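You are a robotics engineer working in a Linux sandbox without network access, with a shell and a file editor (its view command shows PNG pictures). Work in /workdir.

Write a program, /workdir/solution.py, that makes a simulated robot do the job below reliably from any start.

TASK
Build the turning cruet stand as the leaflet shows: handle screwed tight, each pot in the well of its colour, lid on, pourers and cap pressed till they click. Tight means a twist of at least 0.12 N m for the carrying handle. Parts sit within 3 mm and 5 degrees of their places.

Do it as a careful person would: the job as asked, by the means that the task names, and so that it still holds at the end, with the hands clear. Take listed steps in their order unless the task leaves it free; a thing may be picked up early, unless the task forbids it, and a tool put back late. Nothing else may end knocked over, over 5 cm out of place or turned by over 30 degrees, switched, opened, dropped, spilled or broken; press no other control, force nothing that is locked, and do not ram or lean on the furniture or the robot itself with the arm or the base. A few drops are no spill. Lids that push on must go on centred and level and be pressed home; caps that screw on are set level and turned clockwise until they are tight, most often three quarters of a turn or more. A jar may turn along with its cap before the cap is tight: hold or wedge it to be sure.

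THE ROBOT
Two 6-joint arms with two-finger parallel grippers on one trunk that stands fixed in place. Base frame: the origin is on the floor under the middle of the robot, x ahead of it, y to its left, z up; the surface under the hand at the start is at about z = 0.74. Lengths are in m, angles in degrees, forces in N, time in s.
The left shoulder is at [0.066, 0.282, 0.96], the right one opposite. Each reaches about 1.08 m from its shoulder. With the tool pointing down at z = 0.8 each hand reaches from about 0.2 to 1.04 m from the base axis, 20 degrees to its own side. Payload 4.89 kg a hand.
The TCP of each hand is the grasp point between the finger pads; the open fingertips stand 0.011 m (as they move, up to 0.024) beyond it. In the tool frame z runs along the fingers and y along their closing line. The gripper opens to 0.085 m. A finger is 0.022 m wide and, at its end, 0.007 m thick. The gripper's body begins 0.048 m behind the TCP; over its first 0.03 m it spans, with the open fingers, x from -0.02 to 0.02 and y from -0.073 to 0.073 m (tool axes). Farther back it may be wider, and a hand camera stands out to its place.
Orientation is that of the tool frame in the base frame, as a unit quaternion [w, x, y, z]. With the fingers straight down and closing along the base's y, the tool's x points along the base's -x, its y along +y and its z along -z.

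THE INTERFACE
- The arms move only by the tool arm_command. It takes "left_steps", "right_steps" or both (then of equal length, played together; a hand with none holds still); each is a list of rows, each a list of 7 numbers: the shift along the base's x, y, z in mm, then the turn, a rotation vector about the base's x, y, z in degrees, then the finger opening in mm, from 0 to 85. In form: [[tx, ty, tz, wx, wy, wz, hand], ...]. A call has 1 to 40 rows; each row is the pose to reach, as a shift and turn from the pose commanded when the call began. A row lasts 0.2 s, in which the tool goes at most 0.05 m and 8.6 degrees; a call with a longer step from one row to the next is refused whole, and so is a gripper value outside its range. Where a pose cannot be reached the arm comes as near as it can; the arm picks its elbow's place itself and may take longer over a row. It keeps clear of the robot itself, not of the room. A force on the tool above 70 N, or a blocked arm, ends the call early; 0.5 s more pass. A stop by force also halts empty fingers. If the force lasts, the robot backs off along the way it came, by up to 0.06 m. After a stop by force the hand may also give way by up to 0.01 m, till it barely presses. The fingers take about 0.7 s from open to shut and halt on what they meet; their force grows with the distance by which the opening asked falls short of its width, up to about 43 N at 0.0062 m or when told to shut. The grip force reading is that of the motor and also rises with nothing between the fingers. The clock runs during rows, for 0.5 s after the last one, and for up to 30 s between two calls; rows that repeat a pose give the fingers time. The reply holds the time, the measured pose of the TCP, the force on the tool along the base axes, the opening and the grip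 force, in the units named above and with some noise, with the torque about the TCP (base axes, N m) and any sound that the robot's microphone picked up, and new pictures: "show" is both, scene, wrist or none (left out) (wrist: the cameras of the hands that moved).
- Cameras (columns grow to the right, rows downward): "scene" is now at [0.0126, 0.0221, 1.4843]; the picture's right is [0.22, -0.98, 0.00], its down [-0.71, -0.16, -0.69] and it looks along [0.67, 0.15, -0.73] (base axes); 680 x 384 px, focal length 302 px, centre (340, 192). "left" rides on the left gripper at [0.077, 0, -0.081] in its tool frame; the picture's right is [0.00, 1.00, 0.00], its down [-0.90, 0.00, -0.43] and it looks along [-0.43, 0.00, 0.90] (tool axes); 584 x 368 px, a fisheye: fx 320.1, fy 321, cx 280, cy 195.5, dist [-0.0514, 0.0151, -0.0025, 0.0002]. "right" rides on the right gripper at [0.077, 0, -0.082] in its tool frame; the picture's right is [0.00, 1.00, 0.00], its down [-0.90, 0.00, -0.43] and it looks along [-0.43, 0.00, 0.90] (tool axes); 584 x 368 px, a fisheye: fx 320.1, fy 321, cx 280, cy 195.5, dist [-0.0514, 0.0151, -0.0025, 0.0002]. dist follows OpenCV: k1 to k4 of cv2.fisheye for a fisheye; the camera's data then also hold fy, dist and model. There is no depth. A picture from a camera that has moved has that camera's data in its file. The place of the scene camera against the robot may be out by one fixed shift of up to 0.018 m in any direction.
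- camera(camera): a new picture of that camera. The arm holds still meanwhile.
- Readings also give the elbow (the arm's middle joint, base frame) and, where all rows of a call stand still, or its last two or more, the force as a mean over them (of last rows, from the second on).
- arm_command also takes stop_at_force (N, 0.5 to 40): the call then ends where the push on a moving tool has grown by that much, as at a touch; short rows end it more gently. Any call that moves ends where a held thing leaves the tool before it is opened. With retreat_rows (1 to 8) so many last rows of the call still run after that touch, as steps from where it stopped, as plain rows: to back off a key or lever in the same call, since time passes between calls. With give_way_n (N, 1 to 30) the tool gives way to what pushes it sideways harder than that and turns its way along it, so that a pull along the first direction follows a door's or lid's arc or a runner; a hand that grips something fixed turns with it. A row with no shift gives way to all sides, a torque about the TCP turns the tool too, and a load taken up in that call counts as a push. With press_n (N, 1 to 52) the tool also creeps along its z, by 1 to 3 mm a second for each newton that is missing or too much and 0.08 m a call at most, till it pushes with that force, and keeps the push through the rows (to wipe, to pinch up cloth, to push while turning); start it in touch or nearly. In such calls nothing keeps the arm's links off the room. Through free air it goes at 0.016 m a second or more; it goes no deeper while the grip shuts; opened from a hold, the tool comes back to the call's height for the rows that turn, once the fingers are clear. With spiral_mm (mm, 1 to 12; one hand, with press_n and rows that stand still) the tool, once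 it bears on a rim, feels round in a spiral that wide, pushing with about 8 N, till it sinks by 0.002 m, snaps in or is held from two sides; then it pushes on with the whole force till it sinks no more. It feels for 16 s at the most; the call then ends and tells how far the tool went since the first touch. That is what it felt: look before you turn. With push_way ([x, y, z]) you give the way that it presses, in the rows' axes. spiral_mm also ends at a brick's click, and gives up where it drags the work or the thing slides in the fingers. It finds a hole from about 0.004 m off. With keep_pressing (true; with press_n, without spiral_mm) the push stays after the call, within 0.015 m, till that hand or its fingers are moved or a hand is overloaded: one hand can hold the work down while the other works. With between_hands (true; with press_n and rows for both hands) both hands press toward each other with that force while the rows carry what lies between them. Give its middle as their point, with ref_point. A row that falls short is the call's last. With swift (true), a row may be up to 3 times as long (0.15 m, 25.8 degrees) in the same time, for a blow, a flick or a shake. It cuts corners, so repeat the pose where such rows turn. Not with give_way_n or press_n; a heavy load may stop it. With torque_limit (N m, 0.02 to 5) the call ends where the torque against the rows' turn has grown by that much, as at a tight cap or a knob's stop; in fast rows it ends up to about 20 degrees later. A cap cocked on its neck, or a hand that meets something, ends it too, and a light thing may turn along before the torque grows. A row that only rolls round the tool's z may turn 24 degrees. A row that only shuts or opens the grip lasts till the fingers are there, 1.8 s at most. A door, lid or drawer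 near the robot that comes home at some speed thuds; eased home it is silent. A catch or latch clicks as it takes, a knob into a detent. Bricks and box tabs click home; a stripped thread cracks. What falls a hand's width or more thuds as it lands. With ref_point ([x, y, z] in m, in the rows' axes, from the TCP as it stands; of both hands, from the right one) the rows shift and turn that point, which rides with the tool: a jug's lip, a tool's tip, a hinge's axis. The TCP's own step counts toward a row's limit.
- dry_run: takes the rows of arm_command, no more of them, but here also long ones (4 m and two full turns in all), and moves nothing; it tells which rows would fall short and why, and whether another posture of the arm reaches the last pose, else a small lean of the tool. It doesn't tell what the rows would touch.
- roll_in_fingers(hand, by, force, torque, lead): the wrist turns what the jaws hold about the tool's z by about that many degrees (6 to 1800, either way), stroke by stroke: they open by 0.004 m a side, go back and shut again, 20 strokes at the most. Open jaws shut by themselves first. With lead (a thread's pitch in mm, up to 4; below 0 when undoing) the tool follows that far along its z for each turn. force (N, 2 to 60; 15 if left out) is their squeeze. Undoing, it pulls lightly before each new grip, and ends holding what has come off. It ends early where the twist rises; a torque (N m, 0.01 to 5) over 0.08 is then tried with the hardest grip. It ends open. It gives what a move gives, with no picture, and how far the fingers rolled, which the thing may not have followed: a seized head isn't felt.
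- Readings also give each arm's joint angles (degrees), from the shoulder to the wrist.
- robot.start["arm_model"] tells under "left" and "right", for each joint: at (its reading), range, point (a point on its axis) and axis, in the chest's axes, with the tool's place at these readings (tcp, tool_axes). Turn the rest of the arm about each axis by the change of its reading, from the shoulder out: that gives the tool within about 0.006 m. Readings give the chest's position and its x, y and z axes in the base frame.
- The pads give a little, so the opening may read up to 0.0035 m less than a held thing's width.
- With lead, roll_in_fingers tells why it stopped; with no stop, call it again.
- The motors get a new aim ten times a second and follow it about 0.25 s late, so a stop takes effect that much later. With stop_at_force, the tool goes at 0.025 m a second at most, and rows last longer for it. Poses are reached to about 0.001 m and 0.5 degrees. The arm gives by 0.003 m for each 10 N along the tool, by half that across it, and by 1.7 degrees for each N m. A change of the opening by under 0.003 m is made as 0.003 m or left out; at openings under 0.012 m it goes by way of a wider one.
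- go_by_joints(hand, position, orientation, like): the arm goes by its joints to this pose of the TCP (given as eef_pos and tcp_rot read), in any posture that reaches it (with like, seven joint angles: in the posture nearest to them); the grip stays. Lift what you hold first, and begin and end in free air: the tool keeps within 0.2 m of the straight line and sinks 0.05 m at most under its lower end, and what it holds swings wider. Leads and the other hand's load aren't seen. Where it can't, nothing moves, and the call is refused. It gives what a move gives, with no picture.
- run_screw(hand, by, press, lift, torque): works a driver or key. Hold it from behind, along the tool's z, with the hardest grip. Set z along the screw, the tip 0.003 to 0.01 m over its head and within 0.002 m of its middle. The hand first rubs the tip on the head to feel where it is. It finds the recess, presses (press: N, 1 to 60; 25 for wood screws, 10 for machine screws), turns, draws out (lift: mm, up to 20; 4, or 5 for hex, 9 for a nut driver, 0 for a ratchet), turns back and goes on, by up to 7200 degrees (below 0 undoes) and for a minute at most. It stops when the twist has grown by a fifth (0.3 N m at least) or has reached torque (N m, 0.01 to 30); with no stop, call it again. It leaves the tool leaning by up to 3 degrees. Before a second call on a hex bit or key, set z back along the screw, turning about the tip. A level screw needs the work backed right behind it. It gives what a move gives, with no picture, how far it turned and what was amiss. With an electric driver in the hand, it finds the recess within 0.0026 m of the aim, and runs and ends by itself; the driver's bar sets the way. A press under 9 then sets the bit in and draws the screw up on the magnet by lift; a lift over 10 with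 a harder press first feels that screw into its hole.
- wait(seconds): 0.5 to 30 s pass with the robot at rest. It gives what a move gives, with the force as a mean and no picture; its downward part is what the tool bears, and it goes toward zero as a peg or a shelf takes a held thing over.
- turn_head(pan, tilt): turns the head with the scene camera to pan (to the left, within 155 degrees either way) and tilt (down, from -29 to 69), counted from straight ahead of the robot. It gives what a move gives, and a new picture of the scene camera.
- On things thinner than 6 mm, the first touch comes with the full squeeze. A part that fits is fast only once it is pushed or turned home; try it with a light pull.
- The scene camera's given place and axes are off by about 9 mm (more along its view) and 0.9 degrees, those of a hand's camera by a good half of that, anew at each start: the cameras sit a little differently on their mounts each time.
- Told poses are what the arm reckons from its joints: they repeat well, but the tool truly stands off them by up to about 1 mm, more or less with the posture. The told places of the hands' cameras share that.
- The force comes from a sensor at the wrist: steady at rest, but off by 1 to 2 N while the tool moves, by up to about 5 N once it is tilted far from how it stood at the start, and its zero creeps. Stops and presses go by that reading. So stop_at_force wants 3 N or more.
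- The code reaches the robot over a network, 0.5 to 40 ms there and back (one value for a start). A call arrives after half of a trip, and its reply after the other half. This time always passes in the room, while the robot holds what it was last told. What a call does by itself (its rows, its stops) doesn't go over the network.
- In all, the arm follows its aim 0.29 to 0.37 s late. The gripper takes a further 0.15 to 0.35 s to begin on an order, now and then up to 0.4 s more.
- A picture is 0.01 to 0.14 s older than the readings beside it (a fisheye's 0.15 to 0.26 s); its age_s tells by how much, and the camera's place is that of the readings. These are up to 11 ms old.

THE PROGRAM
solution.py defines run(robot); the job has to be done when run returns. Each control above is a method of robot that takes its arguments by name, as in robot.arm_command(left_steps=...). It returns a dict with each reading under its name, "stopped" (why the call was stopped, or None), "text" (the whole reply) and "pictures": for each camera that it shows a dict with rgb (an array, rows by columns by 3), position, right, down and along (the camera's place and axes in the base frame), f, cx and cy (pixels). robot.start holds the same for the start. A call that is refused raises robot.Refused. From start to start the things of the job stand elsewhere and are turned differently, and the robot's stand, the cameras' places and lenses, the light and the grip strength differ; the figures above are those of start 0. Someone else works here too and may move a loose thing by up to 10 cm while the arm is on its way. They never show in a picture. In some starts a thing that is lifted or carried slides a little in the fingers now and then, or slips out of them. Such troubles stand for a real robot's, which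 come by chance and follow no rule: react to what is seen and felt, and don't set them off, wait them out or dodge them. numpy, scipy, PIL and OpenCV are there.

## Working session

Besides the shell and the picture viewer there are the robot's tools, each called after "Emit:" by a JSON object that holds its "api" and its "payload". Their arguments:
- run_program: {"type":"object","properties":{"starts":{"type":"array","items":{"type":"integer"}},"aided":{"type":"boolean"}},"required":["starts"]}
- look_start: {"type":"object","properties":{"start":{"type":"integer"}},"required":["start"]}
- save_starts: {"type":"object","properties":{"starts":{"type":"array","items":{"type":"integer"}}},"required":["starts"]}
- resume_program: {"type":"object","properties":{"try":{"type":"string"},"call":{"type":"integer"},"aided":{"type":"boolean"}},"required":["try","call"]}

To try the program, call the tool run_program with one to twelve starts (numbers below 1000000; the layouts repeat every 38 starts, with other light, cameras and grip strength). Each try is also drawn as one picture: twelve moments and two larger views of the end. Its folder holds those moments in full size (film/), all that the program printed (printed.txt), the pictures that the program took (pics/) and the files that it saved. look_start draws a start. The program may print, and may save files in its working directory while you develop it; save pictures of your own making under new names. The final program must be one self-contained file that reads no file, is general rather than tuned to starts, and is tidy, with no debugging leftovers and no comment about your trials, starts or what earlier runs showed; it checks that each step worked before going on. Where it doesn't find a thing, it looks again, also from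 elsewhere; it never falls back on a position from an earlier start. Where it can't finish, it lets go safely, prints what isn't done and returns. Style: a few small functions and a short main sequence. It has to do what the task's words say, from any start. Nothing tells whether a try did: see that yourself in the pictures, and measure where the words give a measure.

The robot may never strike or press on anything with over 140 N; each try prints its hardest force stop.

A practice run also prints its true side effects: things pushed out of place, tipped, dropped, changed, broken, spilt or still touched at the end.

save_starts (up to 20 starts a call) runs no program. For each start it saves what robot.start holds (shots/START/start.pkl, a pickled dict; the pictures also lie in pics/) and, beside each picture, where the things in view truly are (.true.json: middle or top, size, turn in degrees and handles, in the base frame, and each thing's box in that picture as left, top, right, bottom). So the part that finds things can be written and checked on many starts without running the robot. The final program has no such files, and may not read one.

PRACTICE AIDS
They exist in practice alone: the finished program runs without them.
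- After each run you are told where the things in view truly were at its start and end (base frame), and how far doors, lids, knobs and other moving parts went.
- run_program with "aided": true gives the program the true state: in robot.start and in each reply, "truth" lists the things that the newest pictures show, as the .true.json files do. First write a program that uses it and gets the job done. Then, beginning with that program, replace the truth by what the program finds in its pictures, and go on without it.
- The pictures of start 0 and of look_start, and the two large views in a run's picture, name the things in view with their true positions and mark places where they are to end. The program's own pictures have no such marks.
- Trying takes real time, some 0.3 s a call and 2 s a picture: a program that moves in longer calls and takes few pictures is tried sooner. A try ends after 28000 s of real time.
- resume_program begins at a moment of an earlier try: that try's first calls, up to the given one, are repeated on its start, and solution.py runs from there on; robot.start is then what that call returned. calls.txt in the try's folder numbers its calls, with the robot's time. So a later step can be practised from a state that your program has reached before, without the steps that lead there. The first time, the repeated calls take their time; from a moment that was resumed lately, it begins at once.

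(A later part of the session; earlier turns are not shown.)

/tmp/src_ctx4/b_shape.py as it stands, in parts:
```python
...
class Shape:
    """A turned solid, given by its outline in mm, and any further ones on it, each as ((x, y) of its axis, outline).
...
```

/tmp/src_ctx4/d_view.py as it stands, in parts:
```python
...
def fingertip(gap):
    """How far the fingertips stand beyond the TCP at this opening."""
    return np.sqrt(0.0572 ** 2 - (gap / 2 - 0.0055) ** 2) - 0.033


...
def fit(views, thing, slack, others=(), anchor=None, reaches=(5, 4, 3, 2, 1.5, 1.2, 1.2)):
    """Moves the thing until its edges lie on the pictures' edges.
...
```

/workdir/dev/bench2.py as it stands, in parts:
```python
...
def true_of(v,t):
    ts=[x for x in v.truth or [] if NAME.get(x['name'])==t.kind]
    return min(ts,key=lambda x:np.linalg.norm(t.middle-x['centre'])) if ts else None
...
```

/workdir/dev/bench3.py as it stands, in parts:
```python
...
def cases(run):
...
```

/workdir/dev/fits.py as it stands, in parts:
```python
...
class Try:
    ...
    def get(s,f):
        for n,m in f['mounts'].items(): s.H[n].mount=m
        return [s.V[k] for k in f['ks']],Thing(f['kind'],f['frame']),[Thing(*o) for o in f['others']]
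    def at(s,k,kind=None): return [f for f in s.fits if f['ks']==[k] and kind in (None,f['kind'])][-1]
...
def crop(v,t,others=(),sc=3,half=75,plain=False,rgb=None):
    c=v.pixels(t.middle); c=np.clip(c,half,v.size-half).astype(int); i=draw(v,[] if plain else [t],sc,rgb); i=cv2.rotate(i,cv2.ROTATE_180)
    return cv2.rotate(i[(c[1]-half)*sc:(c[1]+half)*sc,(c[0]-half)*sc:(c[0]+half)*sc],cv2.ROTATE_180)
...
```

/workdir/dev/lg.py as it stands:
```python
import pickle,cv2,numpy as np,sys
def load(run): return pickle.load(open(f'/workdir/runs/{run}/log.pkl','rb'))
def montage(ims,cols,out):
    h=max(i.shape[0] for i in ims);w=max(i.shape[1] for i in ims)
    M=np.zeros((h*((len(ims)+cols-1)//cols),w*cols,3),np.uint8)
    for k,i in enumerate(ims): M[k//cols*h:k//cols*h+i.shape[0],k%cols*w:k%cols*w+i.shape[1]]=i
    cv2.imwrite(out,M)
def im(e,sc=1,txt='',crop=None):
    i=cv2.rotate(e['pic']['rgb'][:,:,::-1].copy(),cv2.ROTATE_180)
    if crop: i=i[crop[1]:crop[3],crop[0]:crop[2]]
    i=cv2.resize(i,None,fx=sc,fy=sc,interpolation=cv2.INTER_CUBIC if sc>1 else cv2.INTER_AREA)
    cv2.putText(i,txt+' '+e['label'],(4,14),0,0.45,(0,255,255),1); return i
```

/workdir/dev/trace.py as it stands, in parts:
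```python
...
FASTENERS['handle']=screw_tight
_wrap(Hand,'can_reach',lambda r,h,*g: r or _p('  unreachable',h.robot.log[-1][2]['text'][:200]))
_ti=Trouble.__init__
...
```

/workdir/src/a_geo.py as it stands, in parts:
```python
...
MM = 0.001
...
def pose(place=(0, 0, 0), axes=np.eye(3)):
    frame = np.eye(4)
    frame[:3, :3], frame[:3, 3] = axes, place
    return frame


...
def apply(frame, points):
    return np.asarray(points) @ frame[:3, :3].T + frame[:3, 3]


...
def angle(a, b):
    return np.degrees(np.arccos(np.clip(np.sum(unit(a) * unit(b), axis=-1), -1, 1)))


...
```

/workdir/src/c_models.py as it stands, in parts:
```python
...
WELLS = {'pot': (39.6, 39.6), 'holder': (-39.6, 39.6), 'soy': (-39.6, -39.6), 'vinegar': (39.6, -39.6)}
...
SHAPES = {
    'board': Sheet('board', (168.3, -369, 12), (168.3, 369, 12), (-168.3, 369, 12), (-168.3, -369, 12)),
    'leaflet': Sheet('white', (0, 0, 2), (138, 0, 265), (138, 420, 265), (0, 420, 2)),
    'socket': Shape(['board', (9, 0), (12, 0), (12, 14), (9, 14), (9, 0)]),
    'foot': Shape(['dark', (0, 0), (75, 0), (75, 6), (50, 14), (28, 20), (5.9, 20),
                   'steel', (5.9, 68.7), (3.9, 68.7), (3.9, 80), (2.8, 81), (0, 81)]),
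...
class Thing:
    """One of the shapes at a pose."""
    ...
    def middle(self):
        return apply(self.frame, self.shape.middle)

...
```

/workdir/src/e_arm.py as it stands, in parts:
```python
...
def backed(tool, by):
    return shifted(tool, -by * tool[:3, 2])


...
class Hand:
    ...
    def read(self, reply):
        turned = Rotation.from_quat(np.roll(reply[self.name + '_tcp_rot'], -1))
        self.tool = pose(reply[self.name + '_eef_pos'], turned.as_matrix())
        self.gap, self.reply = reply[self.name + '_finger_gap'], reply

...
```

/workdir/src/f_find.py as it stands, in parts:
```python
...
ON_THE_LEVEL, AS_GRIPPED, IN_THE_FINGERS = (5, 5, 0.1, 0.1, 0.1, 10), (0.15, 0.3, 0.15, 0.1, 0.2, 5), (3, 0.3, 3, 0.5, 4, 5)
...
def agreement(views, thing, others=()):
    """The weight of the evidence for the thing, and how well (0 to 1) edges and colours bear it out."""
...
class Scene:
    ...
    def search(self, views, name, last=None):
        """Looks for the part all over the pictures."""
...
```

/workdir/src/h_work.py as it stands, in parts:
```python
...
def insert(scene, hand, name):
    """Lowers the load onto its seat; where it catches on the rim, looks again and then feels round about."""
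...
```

```bash
cd /workdir; cat > dev/digest.py <<'E'
"""digest.py run.. : the unusual lines of the traces"""
import sys,re
for run in sys.argv[1:]:
    L=open(f'/workdir/runs/{run}/trace.txt').read().split('\n'); print('==',run); cur=''; feels=0
    for i,l in enumerate(L):
        show=False
        if ' grasp ' in l:
            cur=l; feels=0
        m=re.search(r'err\[(.*?)\]/(-?\d+)',l)
        if l.startswith('stock'):
            bad=[x for x in re.findall(r'(\w+(?: 2)?):\[[^\]]*\]/(\d+) err\[(.*?)\]/(-?\d+)',l) if max(abs(float(z)) for z in x[2].split(','))>2.5 or abs(int(x[3]))>6]
            miss=l[l.index('missing'):]
            if bad or miss!='missing []': print('   stock',bad,miss)
            continue
        if l.startswith('!!') or 'unreachable' in l or 'short' in l or 'thud' in l or 'crack' in l or 'None' in l and ' grasp ' in l and l.endswith(' None') and 'tilt' not in l: show=True
        if l.startswith('  search') and not (m and max(abs(float(z)) for z in m.group(1).split(','))<2.5 and abs(int(m.group(2)))<5) and not l.endswith('None'): show=True
        if l.startswith(('  track','  load')) and m and (max(abs(float(z)) for z in m.group(1).split(','))>2.2 or abs(int(m.group(2)))>3): show=True
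        if l.startswith('  track') and float(re.search(r' \d+ (\d\.\d\d) ',l).group(1))<.33: show=True
        if l.startswith('  track') and float(re.search(r' d (\d+\.\d)',l).group(1))>6: show=True
        if l.startswith('  load'):
            mv=re.search(r'(\d\.\d\d) moved \[(.*?)\] (\S+)',l)
            if float(mv.group(1))<.25 or max(abs(float(z)) for z in mv.group(2).split(','))>2 or float(mv.group(3))>3: show=True
        if l.startswith('  feel'):
            feels+=1
            if feels>2: show=True
        if l.startswith('  screwed') and not l.startswith('  screwed True'): show=True
        if l.startswith('  call') and ('press_n' not in l or re.search(r"'press_n': (38|46|52)",l)): show=True
        if show:
            if cur: print(' ',cur[:110]); cur=''
            print(' ',l[:190])
E
python dev/digest.py 017_start{79,92,104,91}; grep -c grasp runs/017*/trace.txt
```

```text
== 017_start79
  [67 t164] grasp handle left slant 0 lean 0 open 46.0 w 30.0 tilt None
    load 76 18 0.60 moved [-0.5, 0.3, 3.4] 1.2  err[1.4, 0.4, -3.4]/1
  [243 t668] grasp pourer 2 left slant 0 lean 0 open 41.0 w 25.0 tilt None
    track soy 252 0.36 [777.9, 315.2, 828.1] d 4.4  err[4.9, 4.2, 0.1]/0
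    track soy 255 0.40 [780.2, 313.1, 828.1] d 5.5  err[7.2, 2.1, 0.1]/0
    feel 256 left 15.2 err [0.0, 0.1, 0.0] F [-0.2, 0.3, 1.4]
    feel 258 left 15.0 err [-0.1, 0.6, 0.0] F [0.2, 0.4, 1.2]
    feel 260 left 15.1 err [0.6, 0.4, 0.0] F [-0.7, 0.0, 1.6]
    feel 263 left 7.6 err [0.3, -0.1, 0.0] F [-0.7, -0.3, 2.3]
== 017_start92
  [67 t157] grasp handle left slant 44 lean 40 open 46.0 w 30.0 tilt 0
    track handle 70 0.69 [577.0, 257.3, 765.0] d 6.3  err[0.0, 1.3, -0.0]/1
    load 76 21 0.70 moved [-7.4, 0.1, -1.0] 10.8  err[7.1, -0.5, -3.5]/10
    track handle 80 0.01 [576.7, 327.1, 789.4] d 1.8  err[-33.3, 0.1, 24.4]/-84
  [82 t184] grasp handle left slant 35 lean 50 open 46.0 w 30.0 tilt 0
    track handle 95 0.63 [616.7, 327.0, 794.0] d 0.9  err[2.7, -0.0, -0.0]/0
  [97 t210] grasp handle left slant 0 lean 0 open 46.0 w 30.0 tilt None
    load 106 15 0.57 moved [-1.1, 0.1, 2.9] 1.5  err[1.4, -0.1, -2.8]/1
  [196 t521] grasp pourer right slant 0 lean 90 open 52.0 w 36.0 tilt 90
    track pourer 209 0.78 [579.3, 95.6, 764.5] d 7.8  err[0.3, -0.4, -0.5]/0
  [278 t693] grasp pourer 2 left slant 0 lean 0 open 41.0 w 25.0 tilt None
    track soy 287 0.31 [773.4, 142.3, 828.1] d 5.2  err[4.4, -3.7, 0.1]/0
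    feel 291 left 8.4 err [0.5, -0.2, 0.0] F [0.1, 0.3, 1.5]
== 017_start104
   stock [('holder', '90', '-2.6, 1.0, 0.0', '-0')] missing []
  [83 t302] grasp holder left slant 18 lean 100 open 48.0 w 32.0 tilt 90
    load 92 37 0.78 moved [-1.9, -0.2, 2.9] 2.0  err[1.3, -0.5, -1.8]/2
  [206 t546] grasp pourer right slant 0 lean 90 open 52.0 w 36.0 tilt 90
    track pourer 219 0.74 [625.1, -122.9, 764.5] d 9.1  err[0.1, 0.1, -0.5]/-0
  [270 t668] grasp pourer 2 left slant 0 lean 0 open 41.0 w 25.0 tilt None
    track soy 279 0.30 [685.0, 190.9, 828.1] d 4.7  err[-1.0, 4.9, 0.1]/0
    feel 283 left 7.9 err [0.7, -0.3, 0.0] F [-1.2, 0.0, 1.9]
  [292 t705] grasp lid left slant 0 lean 0 open 32.0 w 16.0 tilt None
    load 301 21 0.51 moved [0.5, 0.0, 2.9] 1.1  err[-1.2, -0.2, -2.9]/1
    track pot 301 0.55 [711.8, 73.0, 810.1] d 3.6  err[1.8, -5.0, 0.1]/0
    load 304 15 0.42 moved [-0.0, -0.0, -0.0] 0.0  err[-1.1, -0.2, -2.9]/1
    track pot 304 0.65 [711.9, 73.0, 810.1] d 5.0  err[1.9, -5.0, 0.1]/0
    feel 305 left 11.0 err [0.4, -0.9, 0.0] F [-0.2, -0.2, 1.1]
    feel 307 left 11.1 err [0.9, -0.2, 0.0] F [-0.2, 0.3, 1.3]
    feel 309 left 10.8 err [0.1, -1.0, 0.0] F [-0.5, 0.1, 1.3]
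    load 311 12 0.37 moved [0.0, -0.1, 0.0] 0.0  err[-1.1, 0.4, -2.9]/-1
    feel 312 left 4.2 err [0.4, -0.1, 0.0] F [-0.4, -1.2, -0.1]
== 017_start91
   stock [('handle', '80', '-0.8, 0.4, 1.1', '7')] missing []
  [37 t102] grasp ring left slant 0 lean 0 open 68.0 w 52.0 tilt None
    load 46 30 0.61 moved [-1.7, 0.1, 3.4] 2.3  err[1.6, -0.7, -2.3]/2
    load 49 32 0.63 moved [-0.0, 0.1, -0.0] 0.0  err[1.5, -1.0, -3.1]/-2
    feel 50 left 52.5 err [0.6, -0.4, 0.0] F [1.7, -2.3, -1.6]
    feel 52 left 4.6 err [0.3, -0.4, 0.0] F [0.1, -0.5, 0.3]
  [87 t194] grasp handle left slant 40 lean 40 open 46.0 w 30.0 tilt 0
    track handle 90 0.69 [514.6, 211.6, 762.1] d 1.9  err[0.6, 1.6, 1.1]/7
    load 96 10 0.42 moved [0.0, -0.1, 0.0] 0.3  err[-2.0, 1.1, 0.1]/-6
  [102 t222] grasp handle left slant 0 lean 0 open 46.0 w 30.0 tilt None
    load 111 18 0.63 moved [-0.8, 0.3, 3.6] 0.8  err[0.8, -0.3, -3.3]/-1
  [258 t641] grasp pourer 2 left slant 0 lean 0 open 41.0 w 25.0 tilt None
    track soy 267 0.37 [730.7, -76.9, 828.1] d 5.2  err[-4.3, -3.9, 0.1]/0
    feel 271 left 7.8 err [-0.2, -0.3, 0.0] F [0.3, -0.7, 1.8]
  [280 t682] grasp lid left slant 0 lean 0 open 32.0 w 16.0 tilt None
    track pot 289 0.49 [775.6, 33.8, 810.1] d 3.0  err[0.6, 2.8, 0.1]/0
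runs/017_start104/trace.txt:19
runs/017_start79/trace.txt:19
runs/017_start91/trace.txt:18
runs/017_start92/trace.txt:20
```

View /workdir/runs/017_start91/film.png

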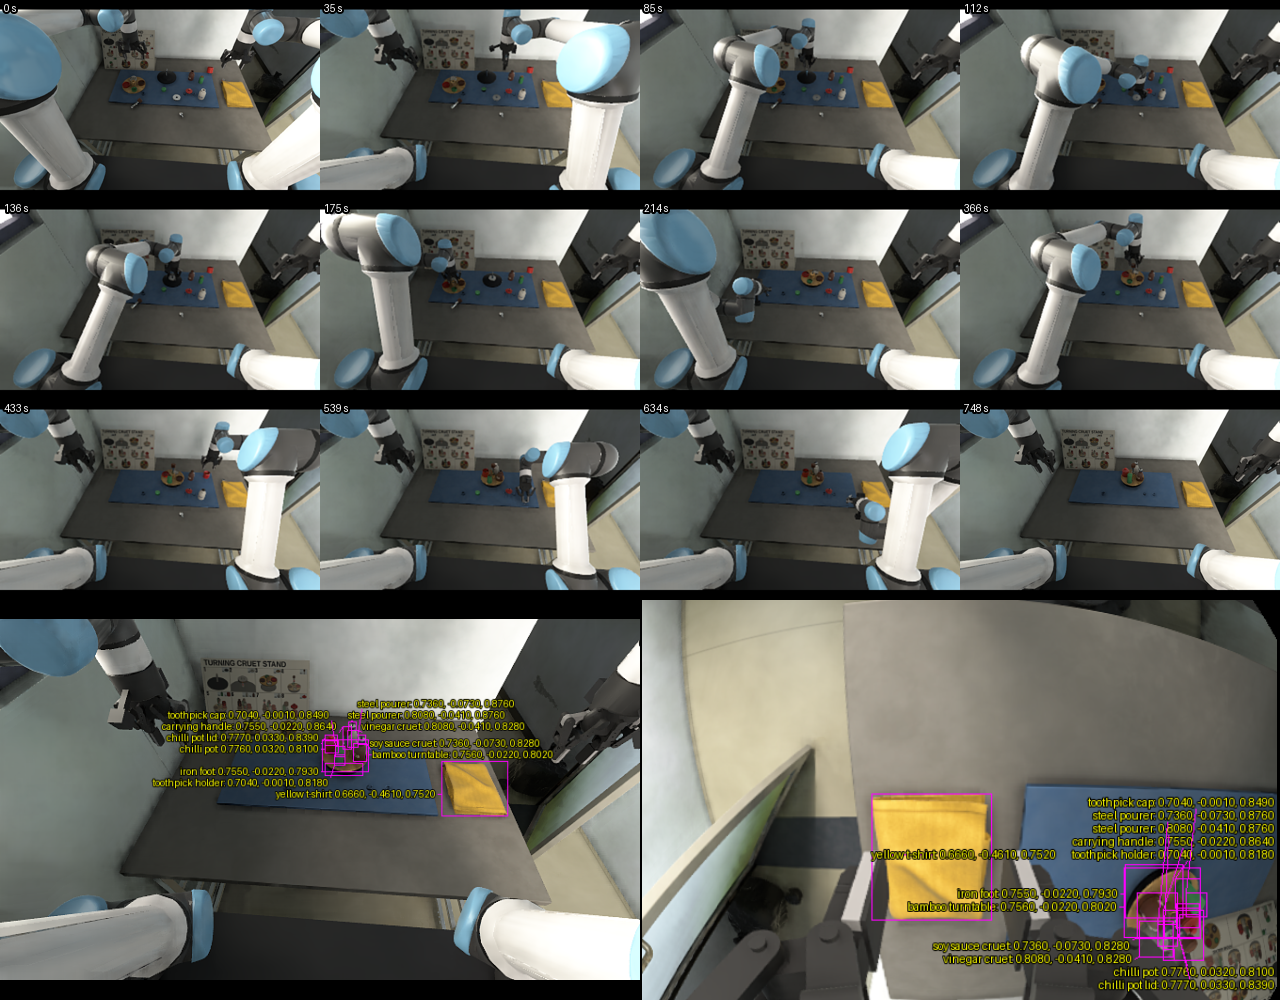

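```bash
cd /workdir/dev; cat > /tmp/b4.py <<'E'
import sys; sys.path.insert(0,'/workdir/dev')
from bench3 import *
E=defaultdict(list)
for run in sys.argv[1:]:
    row=[]
    for T,f,prior,x in cases(run):
        V,t,o=T.get(f); v=V[0]; R=v.tool[:3,:3]; pads=backed(v.tool,.008-fingertip(v.gap)); lean=angle(prior[:3,2],-Z)
        if lean>8: continue
        g=Thing(t.kind,v.tool@prior); c=np.array(x['centre'])-[0,0,.0005*(t.kind=='foot')-.0005*(t.kind in('holder','cap'))]
        e0=(g.middle-c)@R*1000
        if np.abs(e0).max()>2.5: continue
        h=Thing(t.kind,g.frame); fit(V,h,AS_GRIPPED,o,pads,(4,3,2,1.5,1.2,1.2)); a0=agreement(V,h,o)[1]
        fit(V,g,IN_THE_FINGERS,o,pads,(4,3,2,1.5,1.2,1.2)); e=(g.middle-c)@R*1000; a=agreement(V,g,o)[1]
        E[t.kind].append([*e,a0,a]); row.append(f'{t.kind[:4]} {e[0]:.1f},{e[2]:.1f}')
    print(run[4:],' | '.join(row))
for k in E: a=np.array(E[k]); print(k,len(a),'mean',a.mean(0).round(2),'sd',a.std(0).round(2))
E
python /tmp/b4.py 016_start{2,3,6} 017_start{79,92,104,91}
cat > /tmp/h1.py <<'E'
import sys; sys.path.insert(0,'/workdir/dev')
from fits import *
ims=[]
for run,k,kind in (('017_start79',252,'soy'),('017_start104',301,'pot'),('017_start91',111,'handle'),('017_start104',301,'lid')):
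    T=Try(run); V,t,o=T.get(T.at(k,kind)); v=V[0]
    g=np.uint8(255*np.clip(v.light/np.percentile(v.light,99),0,1)**(1/2.2))
    ims+=[crop(v,t,plain=True,sc=2,half=120,rgb=g),crop(v,t,sc=2,half=120,rgb=g)]
montage(ims,4,'/tmp/m.png')
E
python /tmp/h1.py
```

```text
start2 ring -0.7,1.6 | cap -0.1,1.1 | turn 0.0,-0.7 | hand 0.2,1.5 | hold -0.3,2.1 | pot -0.3,0.8 | vine 0.1,0.7 | soy 0.0,-0.0 | pour -0.3,0.7 | pour -0.5,0.8 | lid 1.1,-0.1 | cap 0.1,1.3
start3 ring -0.0,1.1 | turn -0.5,-0.5 | hold -0.4,-0.2 | pot -0.8,0.4 | vine 0.0,0.3 | soy -0.0,1.0 | pour -0.9,1.9 | pour -0.8,1.2 | lid 0.3,0.3
start6 ring -0.4,0.7 | turn -0.3,-0.8 | hand -0.6,1.5 | hold -1.5,2.1 | pot -1.7,-0.3 | pot -0.5,0.7 | vine -0.3,0.7 | soy 0.3,-0.2 | pour -0.3,-0.1 | pour 0.3,0.7 | lid -0.9,-0.7 | lid -0.4,0.3 | cap -1.8,1.4 | cap -1.1,0.9
start79 ring -0.1,0.6 | turn -0.1,-1.0 | hand -0.5,2.1 | hold 0.5,1.3 | pot 0.1,1.0 | vine 0.3,0.5 | soy 1.1,-0.0 | pour 0.7,-0.0 | pour 1.2,-0.1 | pour 1.2,0.7 | pour 0.6,0.4 | lid 0.4,-0.2 | cap 0.4,1.3
start92 ring -0.1,1.3 | turn -0.3,-0.4 | hand -1.2,2.2 | hold -0.4,1.5 | pot -0.7,0.9 | vine 0.3,0.4 | soy 0.6,-0.1 | soy 0.9,-0.4 | pour -0.4,-0.4 | pour -0.0,0.0 | pour -0.2,0.4 | lid 0.4,-0.5 | cap -0.8,1.2
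start104 ring 0.1,1.0 | turn 0.4,-0.2 | hand -0.2,1.9 | hold -0.7,1.5 | pot 0.8,0.7 | vine 1.4,0.4 | soy -0.6,0.5 | pour 0.9,0.8 | pour -0.4,-0.4 | pour -0.6,0.1 | lid 0.8,0.8 | lid 0.5,0.9 | lid 0.3,1.0 | cap -1.2,1.7
start91 foot 0.4,-1.1 | ring -0.8,0.9 | ring -1.0,1.6 | cap -0.4,1.0 | turn 0.1,-0.3 | hand 0.2,1.8 | hold -1.0,1.0 | pot -0.6,0.3 | vine 0.9,-0.9 | soy 0.4,-0.6 | pour -0.4,-0.1 | pour -0.1,0.8 | pour -0.6,0.0 | lid -0.2,1.9 | cap -0.8,1.4
ring 8 mean [-0.37 -0.09  1.1   0.6   0.64] sd [0.39 0.56 0.35 0.06 0.05]
cap 9 mean [-0.64 -0.04  1.25  0.64  0.69] sd [0.65 0.48 0.22 0.1  0.11]
turntable 7 mean [-0.11 -0.17 -0.55  0.42  0.44] sd [0.27 0.56 0.27 0.03 0.03]
handle 6 mean [-0.34  0.28  1.84  0.46  0.59] sd [0.5  0.48 0.26 0.04 0.03]
holder 7 mean [-0.53  0.13  1.34  0.38  0.39] sd [0.58 0.76 0.74 0.03 0.04]
pot 8 mean [-0.46 -0.09  0.56  0.41  0.42] sd [0.67 0.48 0.41 0.05 0.04]
vinegar 7 mean [0.39 0.12 0.3  0.53 0.56] sd [0.52 0.65 0.5  0.06 0.05]
soy 8 mean [0.35 0.05 0.02 0.49 0.5 ] sd [0.5  0.41 0.47 0.05 0.05]
pourer 19 mean [-0.04 -0.16  0.39  0.48  0.5 ] sd [0.63 0.44 0.58 0.06 0.05]
lid 10 mean [0.22 0.36 0.36 0.34 0.4 ] sd [0.57 0.4  0.75 0.05 0.06]
foot 1 mean [ 0.4  -0.15 -1.09  0.7   0.76] sd [0. 0. 0. 0. 0.]
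```

View /tmp/m.png

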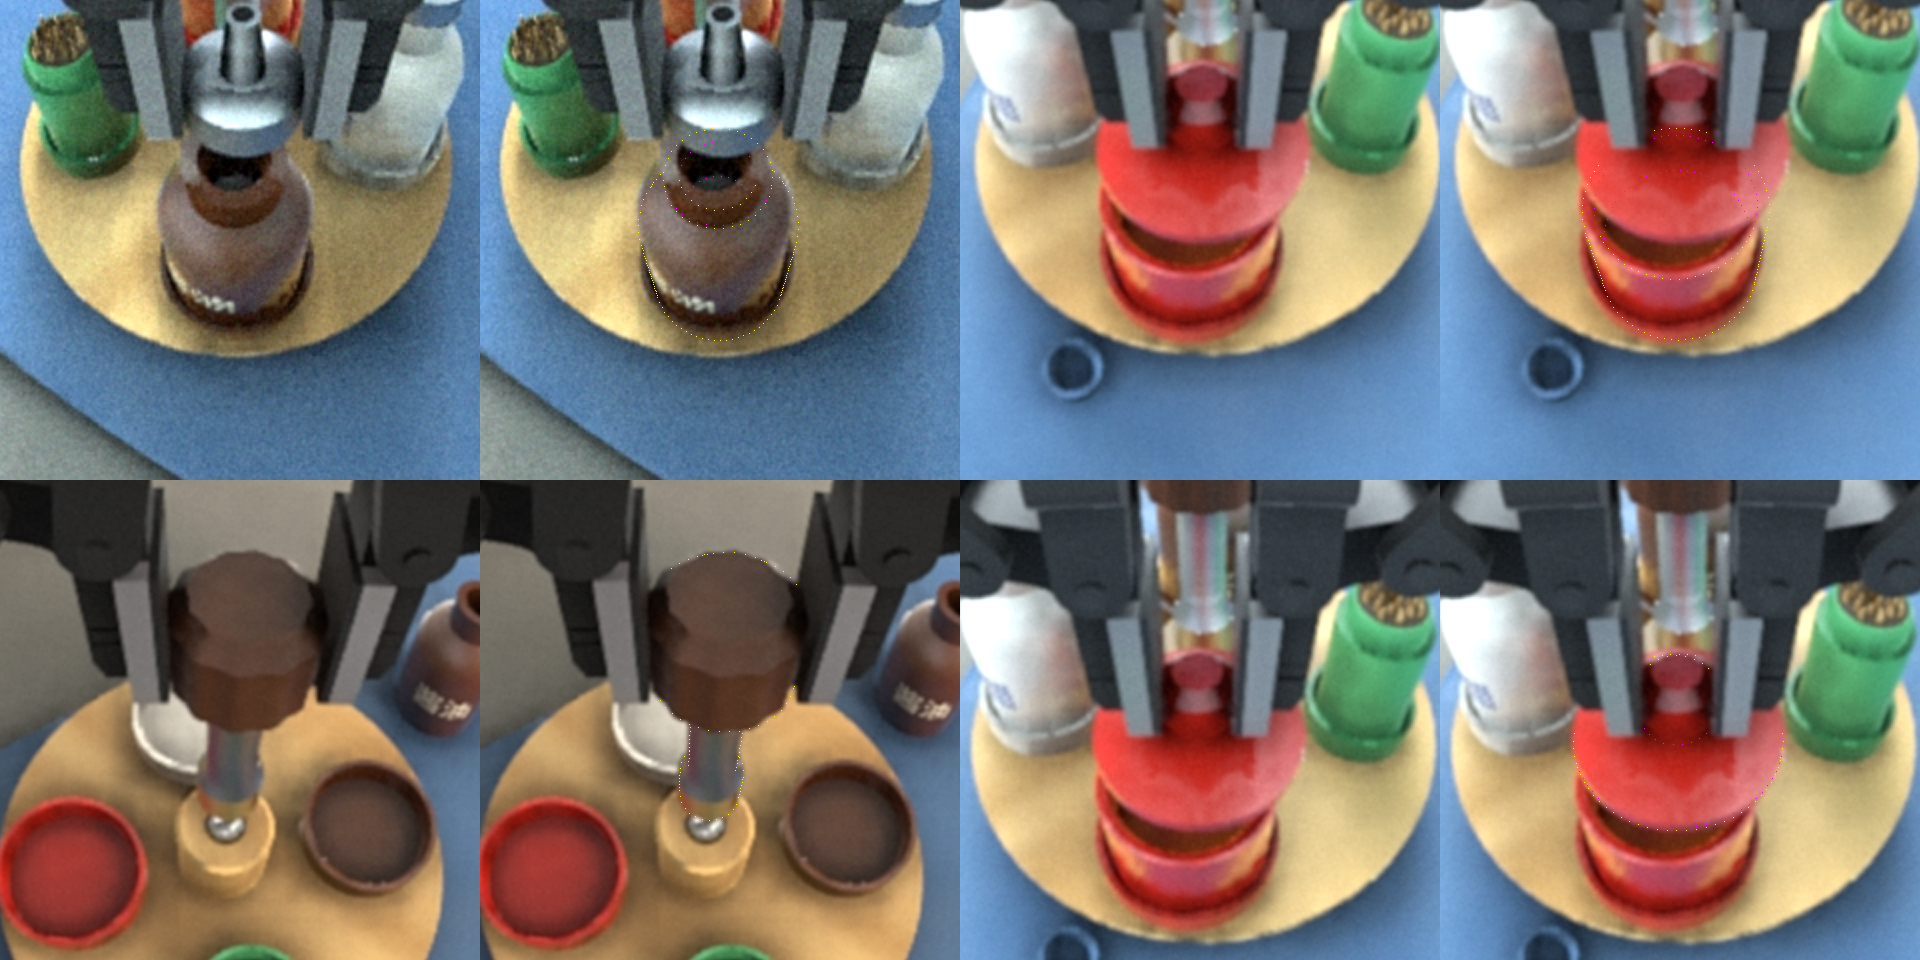

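```bash
cd /workdir/dev; cat > /tmp/b5.py <<'E'
import sys; sys.path.insert(0,'/workdir/dev')
from bench2 import *
E=defaultdict(list)
for run in sys.argv[1:]:
    T=Try(run); loads={f['ks'][0]:f for f in T.fits if f['what']=='load'}; seen=set()
    for f in T.fits:
        k=f['ks'][0]
        if f['what']=='track' and len(f['ks'])==1 and k in loads and f['kind'] in ('soy','vinegar','pot','holder') and k not in seen:
            seen.add(k); V,t,o=T.get(f); x=true_of(V[0],t); tt=next(z for z in o if z.kind=='turntable')
            g0=pose(apply(tt.frame,[*np.multiply(WELLS[t.kind],MM),.007])); R=V[0].tool[:3,:3]; row=[]
            l=T.get(loads[k])[1]; xl=true_of(V[0],l); el=(l.middle-xl['centre'])@R*1000
            for nm,sl,re in (('seat',None,0),('1/2',1,(2,1.5,1.2,1.2)),('.4/2',.4,(2,1.5,1.2,1.2)),('1/3',1,(3,2,1.5,1.2,1.2)),('.2/3',.2,(3,2,1.5,1.2,1.2))):
                g=Thing(t.kind,g0)
                if sl: fit(V,g,(sl,sl,.1,.1,.1,5),o,reaches=re)
                e=(g.middle-x['centre'])@R*1000; E[t.kind,nm].append([*e[:2],*(e-el)[:2]]); row.append(f'{e[0]:5.1f}{e[1]:5.1f}')
            #print(run[4:],k,t.kind,' |'.join(row))
for k in sorted(E): a=np.array(E[k]); print(k,len(a),'mean',a.mean(0).round(2),'rms',np.sqrt((a**2).mean(0)).round(2),'max',np.abs(a).max(0).round(1))
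E
python /tmp/b5.py 016_start{2,3,6} 017_start{79,92,104,91}
```

```text
('holder', '.2/3') 6 mean [-0.31  0.13  0.25  0.18] rms [0.93 0.59 0.67 0.66] max [1.3 0.9 1.4 0.9]
('holder', '.4/2') 6 mean [-0.27  0.15  0.28  0.2 ] rms [0.78 0.49 0.64 0.55] max [1.2 0.7 1.2 0.8]
('holder', '1/2') 6 mean [-0.15  0.18  0.41  0.23] rms [0.53 0.47 0.65 0.52] max [0.8 0.7 1.  0.8]
('holder', '1/3') 6 mean [-0.13  0.18  0.42  0.23] rms [0.51 0.47 0.65 0.52] max [0.8 0.7 1.  0.8]
('holder', 'seat') 6 mean [-0.31  0.13  0.25  0.18] rms [0.98 0.7  0.69 0.77] max [1.4 1.  1.4 1.1]
('pot', '.2/3') 9 mean [0.4  0.42 0.5  0.04] rms [0.88 0.85 0.97 0.8 ] max [1.8 1.7 1.8 2. ]
('pot', '.4/2') 9 mean [ 0.3   0.36  0.41 -0.02] rms [0.85 0.71 0.95 0.76] max [1.8 1.3 1.9 2.1]
('pot', '1/2') 9 mean [ 0.17  0.28  0.28 -0.1 ] rms [0.94 0.66 1.03 0.83] max [2.2 1.2 2.3 2.4]
('pot', '1/3') 9 mean [ 0.19  0.29  0.29 -0.09] rms [1.01 0.64 1.09 0.81] max [2.5 1.1 2.6 2.3]
('pot', 'seat') 9 mean [0.43 0.45 0.53 0.06] rms [0.89 0.91 0.98 0.83] max [1.7 1.8 1.8 1.9]
('soy', '.2/3') 12 mean [ 0.65 -0.29  0.64 -0.19] rms [1.05 0.81 0.83 0.91] max [2.  2.6 1.6 2.8]
('soy', '.4/2') 12 mean [ 0.62 -0.27  0.61 -0.16] rms [1.   0.78 0.78 0.85] max [1.9 2.5 1.5 2.7]
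('soy', '1/2') 12 mean [ 0.53 -0.21  0.52 -0.11] rms [0.88 0.66 0.68 0.7 ] max [1.6 2.  1.2 2.2]
('soy', '1/3') 12 mean [ 0.5  -0.2   0.5  -0.09] rms [0.89 0.62 0.68 0.66] max [1.6 1.8 1.2 2. ]
('soy', 'seat') 12 mean [ 0.66 -0.31  0.65 -0.21] rms [1.08 0.82 0.85 0.93] max [2.  2.6 1.7 2.9]
('vinegar', '.2/3') 7 mean [0.46 0.25 0.33 0.31] rms [0.96 0.74 0.93 0.48] max [2.1 1.3 1.7 0.8]
('vinegar', '.4/2') 7 mean [0.36 0.22 0.23 0.28] rms [0.85 0.67 0.84 0.48] max [1.9 1.1 1.5 0.9]
('vinegar', '1/2') 7 mean [0.22 0.22 0.09 0.28] rms [0.64 0.66 0.72 0.52] max [1.4 1.1 1.3 1.1]
('vinegar', '1/3') 7 mean [0.21 0.23 0.08 0.29] rms [0.62 0.67 0.71 0.53] max [1.4 1.1 1.2 1.1]
('vinegar', 'seat') 7 mean [0.49 0.25 0.37 0.31] rms [1.   0.82 0.96 0.55] max [2.2 1.3 1.8 0.9]
```

```bash
cd /workdir/dev; cat > /tmp/b6.py <<'E'
import sys; sys.path.insert(0,'/workdir/dev')
from bench2 import *
import vis
kind=sys.argv[1]
MODELS={'handle':(lambda p:Shape(['steel',(0,0),(p[0],0),(p[0],14),(p[1],16),(p[1],p[2]),'brown',(p[3],p[2]),(p[4],p[5]),(p[4],p[6]),(p[7],p[8]),(0,p[8])]),[8.6,6.3,58,12,15,61.4,80,11.2,84]),
 'lid':(lambda p:Shape(['red',(0,0),(17,0),(19.5,p[0]),(p[1],p[0]),(p[1],p[2]),(p[3],p[4]),(p[3],p[5]),(p[6],p[7]),(0,p[7])]),[7.7,24,9.3,8,16.2,26.7,4.7,30]),
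 'cap':(lambda p:Shape(['green',(0,16),(14.5,16),(14.5,0),(p[0],0),(p[0],p[1]),(p[2],p[3]),(p[4],p[3]),'dark',(0,p[3])]),[17,16.6,15,19,2]),
 'ring':(lambda p:Shape(['steel',(p[0],0),(p[1],0),(p[1],p[2]),(p[0],p[2]),(p[0],0)]),[7.6,26,10])}
make,p=MODELS[kind]; p=np.array(p,float); D=[]; h0=SHAPES[kind].middle.copy()
for run in sys.argv[2:]:
    T=Try(run); seen=set()
    for f in T.fits:
        if f['kind']!=kind or len(f['ks'])!=1 or f['ks'][0] in seen: continue
        V,t,o=T.get(f); x=true_of(V[0],t)
        if not x or np.linalg.norm(t.middle-x['centre'])>.005 or abs(t.tilt-x['tilt'])>3 or x['tilt']>3 and kind!='handle': continue
        seen.add(f['ks'][0]); A=t.frame[:3,:3] if x['tilt']>3 else np.eye(3); c=np.array([*t.middle[:2],x['centre'][2]+.0005*(kind=='cap')])
        D.append((T,f,pose(c-A@h0,A),x))
print(len(D))
def score(p,show=False):
    SHAPES[kind]=make(p); S=[];E=[]
    for T,f,fr,x in D:
        V,t,o=T.get(f); g=fit(V,Thing(kind,fr),(3,3,.05,.3,.3,3),o,reaches=(3,2,1.5,1.2)); S.append(agreement(V,g,o)[1])
        if show:
            fit(V,g,(3,3,5,.3,.3,3),o,reaches=(3,2,1.5,1.2,1.2)); E.append([f['what']=='load',(g.frame[2,3]-fr[2,3])*1000])
    if show: E=np.array(E); print(np.round(p,2).tolist(),np.mean(S).round(4),'z bias load',E[E[:,0]>0,1].mean().round(2),'other',E[E[:,0]==0,1].mean().round(2),flush=True)
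    return np.mean(S)
best=score(p,True)
for step in (.6,.3):
    for i in range(len(p)):
        for d in (step,-step):
            moved=False
            while True:
                q=p.copy(); q[i]+=d; s=score(q)
                if s>best+.0008: best,p,moved=s,q,True
                else: break
            if moved: break
    score(p,True)
E
export OMP_NUM_THREADS=1; R="016_start2 016_start3 016_start6 017_start79 017_start92 017_start104 017_start91"; (python /tmp/b6.py handle $R > /tmp/o1; python /tmp/b6.py ring $R >> /tmp/o1) & (python /tmp/b6.py lid $R >/tmp/o2;  python /tmp/b6.py cap $R >>/tmp/o2); wait; cat /tmp/o1 /tmp/o2
```

```text
Shell command timed out.
Tool interaction exceeded 880.0 seconds.
```

```bash

```

```text
(no output)
```

```bash
cat /tmp/o1 /tmp/o2; ps aux | grep python | head; free -m
```

```text
agent     5827  0.0  0.0   4320  2668 ?        S    13:22   0:00 grep python
               total        used        free      shared  buff/cache   available
Mem:            3984         287        3790          13          61        3696
Swap:              0           0           0
```

```bash
cd /workdir/dev; python - <<'E'
s=open('/tmp/b6.py').read()
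s=s.replace("D.append((T,f,pose(c-A@h0,A),x))","v=V[0]; v.hand=types.SimpleNamespace(mount=v.hand.mount,name=v.hand.name); D.append(([v],o,f,pose(c-A@h0,A),x))")
s=s.replace("import vis\n","import vis,types\n").replace("for T,f,fr,x in D:\n        V,t,o=T.get(f); g=","for V,o,f,fr,x in D:\n        g=")
s=s.replace("    T=Try(run); seen=set()","    T=None; T=Try(run); seen=set()").replace("print(len(D))","T=None; print(len(D),flush=True)")
s=s.replace("V,t,o=T.get(f); x=true_of","if f['ks'][0] not in T.V: continue\n        V,t,o=T.get(f); x=true_of")
open('/workdir/dev/shapeopt2.py','w').write(s)
E
export OMP_NUM_THREADS=1; R="016_start2 016_start3 016_start6 017_start79 017_start92 017_start104 017_start91"; time timeout 400 python shapeopt2.py handle $R
```

```text
37
[8.6, 6.3, 58.0, 12.0, 15.0, 61.4, 80.0, 11.2, 84.0] 0.4677 z bias load -0.86 other -1.72
[8.6, 6.3, 58.6, 11.4, 14.4, 61.4, 80.0, 10.6, 84.0] 0.5566 z bias load -0.09 other 0.06
[8.6, 6.3, 58.6, 11.4, 14.4, 61.4, 80.0, 10.6, 83.7] 0.5575 z bias load 0.11 other 0.17
real	0m30.311s
user	0m28.934s
sys	0m0.903s
```

```bash
cd /workdir/dev; python - <<'E'
s=open('shapeopt2.py').read()
s=s.replace(" 'ring':(",""" 'holder':(lambda p:Shape(['green',(0,0),(15,0),(p[0],1),(p[0],p[1]),(p[2],p[1]),(p[2],p[3]),(p[4],p[3]),'bamboo',(p[4],p[5]),(0,p[5])]),[16,49.6,13.2,59,12,57.4]),
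 'pourer':(lambda p:Shape(['steel',(0,0),(p[0],0),(p[1],2),(p[1],p[2]),(p[3],p[2]),(p[3],p[4]),(p[5],p[6]),(p[7],p[8]),(0,p[8])]),[6.2,7.5,8.8,12.5,18.8,3.9,21.6,2.8,36]),
 'pot':(lambda p:Shape(['red',(0,0),(p[0],0),(p[1],2),(p[1],p[2]),(p[3],p[4]),(p[5],p[4]),(20.2,p[6]),(0,p[6])]),[22,24,41,23,42,20.8,25]),
 'ring':(""")
open('shapeopt2.py','w').write(s)
E
export OMP_NUM_THREADS=1; R="016_start2 016_start3 016_start6 017_start79 017_start92 017_start104 017_start91"; for k in lid cap ring holder pourer pot; do echo $k; timeout 90 python shapeopt2.py $k $R; done
```

```text
lid
28
[7.7, 24.0, 9.3, 8.0, 16.2, 26.7, 4.7, 30.0] 0.5357 z bias load -0.24 other -0.14
[8.9, 24.0, 9.3, 8.0, 17.4, 26.7, 4.1, 30.0] 0.5496 z bias load -0.47 other 0.18
[8.9, 24.0, 9.3, 8.0, 17.4, 26.7, 4.1, 30.0] 0.5496 z bias load -0.47 other 0.18
cap
25
[17.0, 16.6, 15.0, 19.0, 2.0] 0.6943 z bias load -1.21 other -1.48
[17.0, 16.6, 14.4, 19.0, 2.0] 0.7061 z bias load -0.98 other -1.46
[16.7, 16.6, 14.1, 18.7, 1.7] 0.7669 z bias load 0.22 other 0.44
ring
24
[7.6, 26.0, 10.0] 0.6315 z bias load -0.79 other -0.41
[8.2, 26.0, 8.8] 0.6746 z bias load -0.14 other 0.65
[7.9, 26.0, 8.8] 0.6821 z bias load 0.09 other 0.69
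holder
34
[16.0, 49.6, 13.2, 59.0, 12.0, 57.4] 0.4919 z bias load -0.18 other -0.08
[16.0, 49.6, 13.2, 57.8, 11.4, 58.6] 0.5356 z bias load -0.1 other -0.04
[16.0, 49.6, 13.2, 57.8, 11.4, 58.6] 0.5356 z bias load -0.1 other -0.04
pourer
67
[6.2, 7.5, 8.8, 12.5, 18.8, 3.9, 21.6, 2.8, 36.0] 0.5227 z bias load -0.02 other -0.08
[6.2, 7.5, 8.8, 12.5, 18.8, 4.5, 21.0, 2.8, 36.0] 0.5471 z bias load -0.22 other -0.17
[6.2, 7.2, 8.8, 12.5, 18.8, 4.5, 21.0, 2.8, 36.0] 0.5487 z bias load -0.22 other -0.16
pot
35
[22.0, 24.0, 41.0, 23.0, 42.0, 20.8, 25.0] 0.4545 z bias load -0.49 other -0.4
[21.4, 24.0, 41.0, 23.0, 42.0, 20.8, 26.2] 0.4626 z bias load -0.52 other -0.46
[21.4, 24.0, 40.7, 22.7, 42.0, 20.8, 26.2] 0.4684 z bias load -0.31 other -0.26
```

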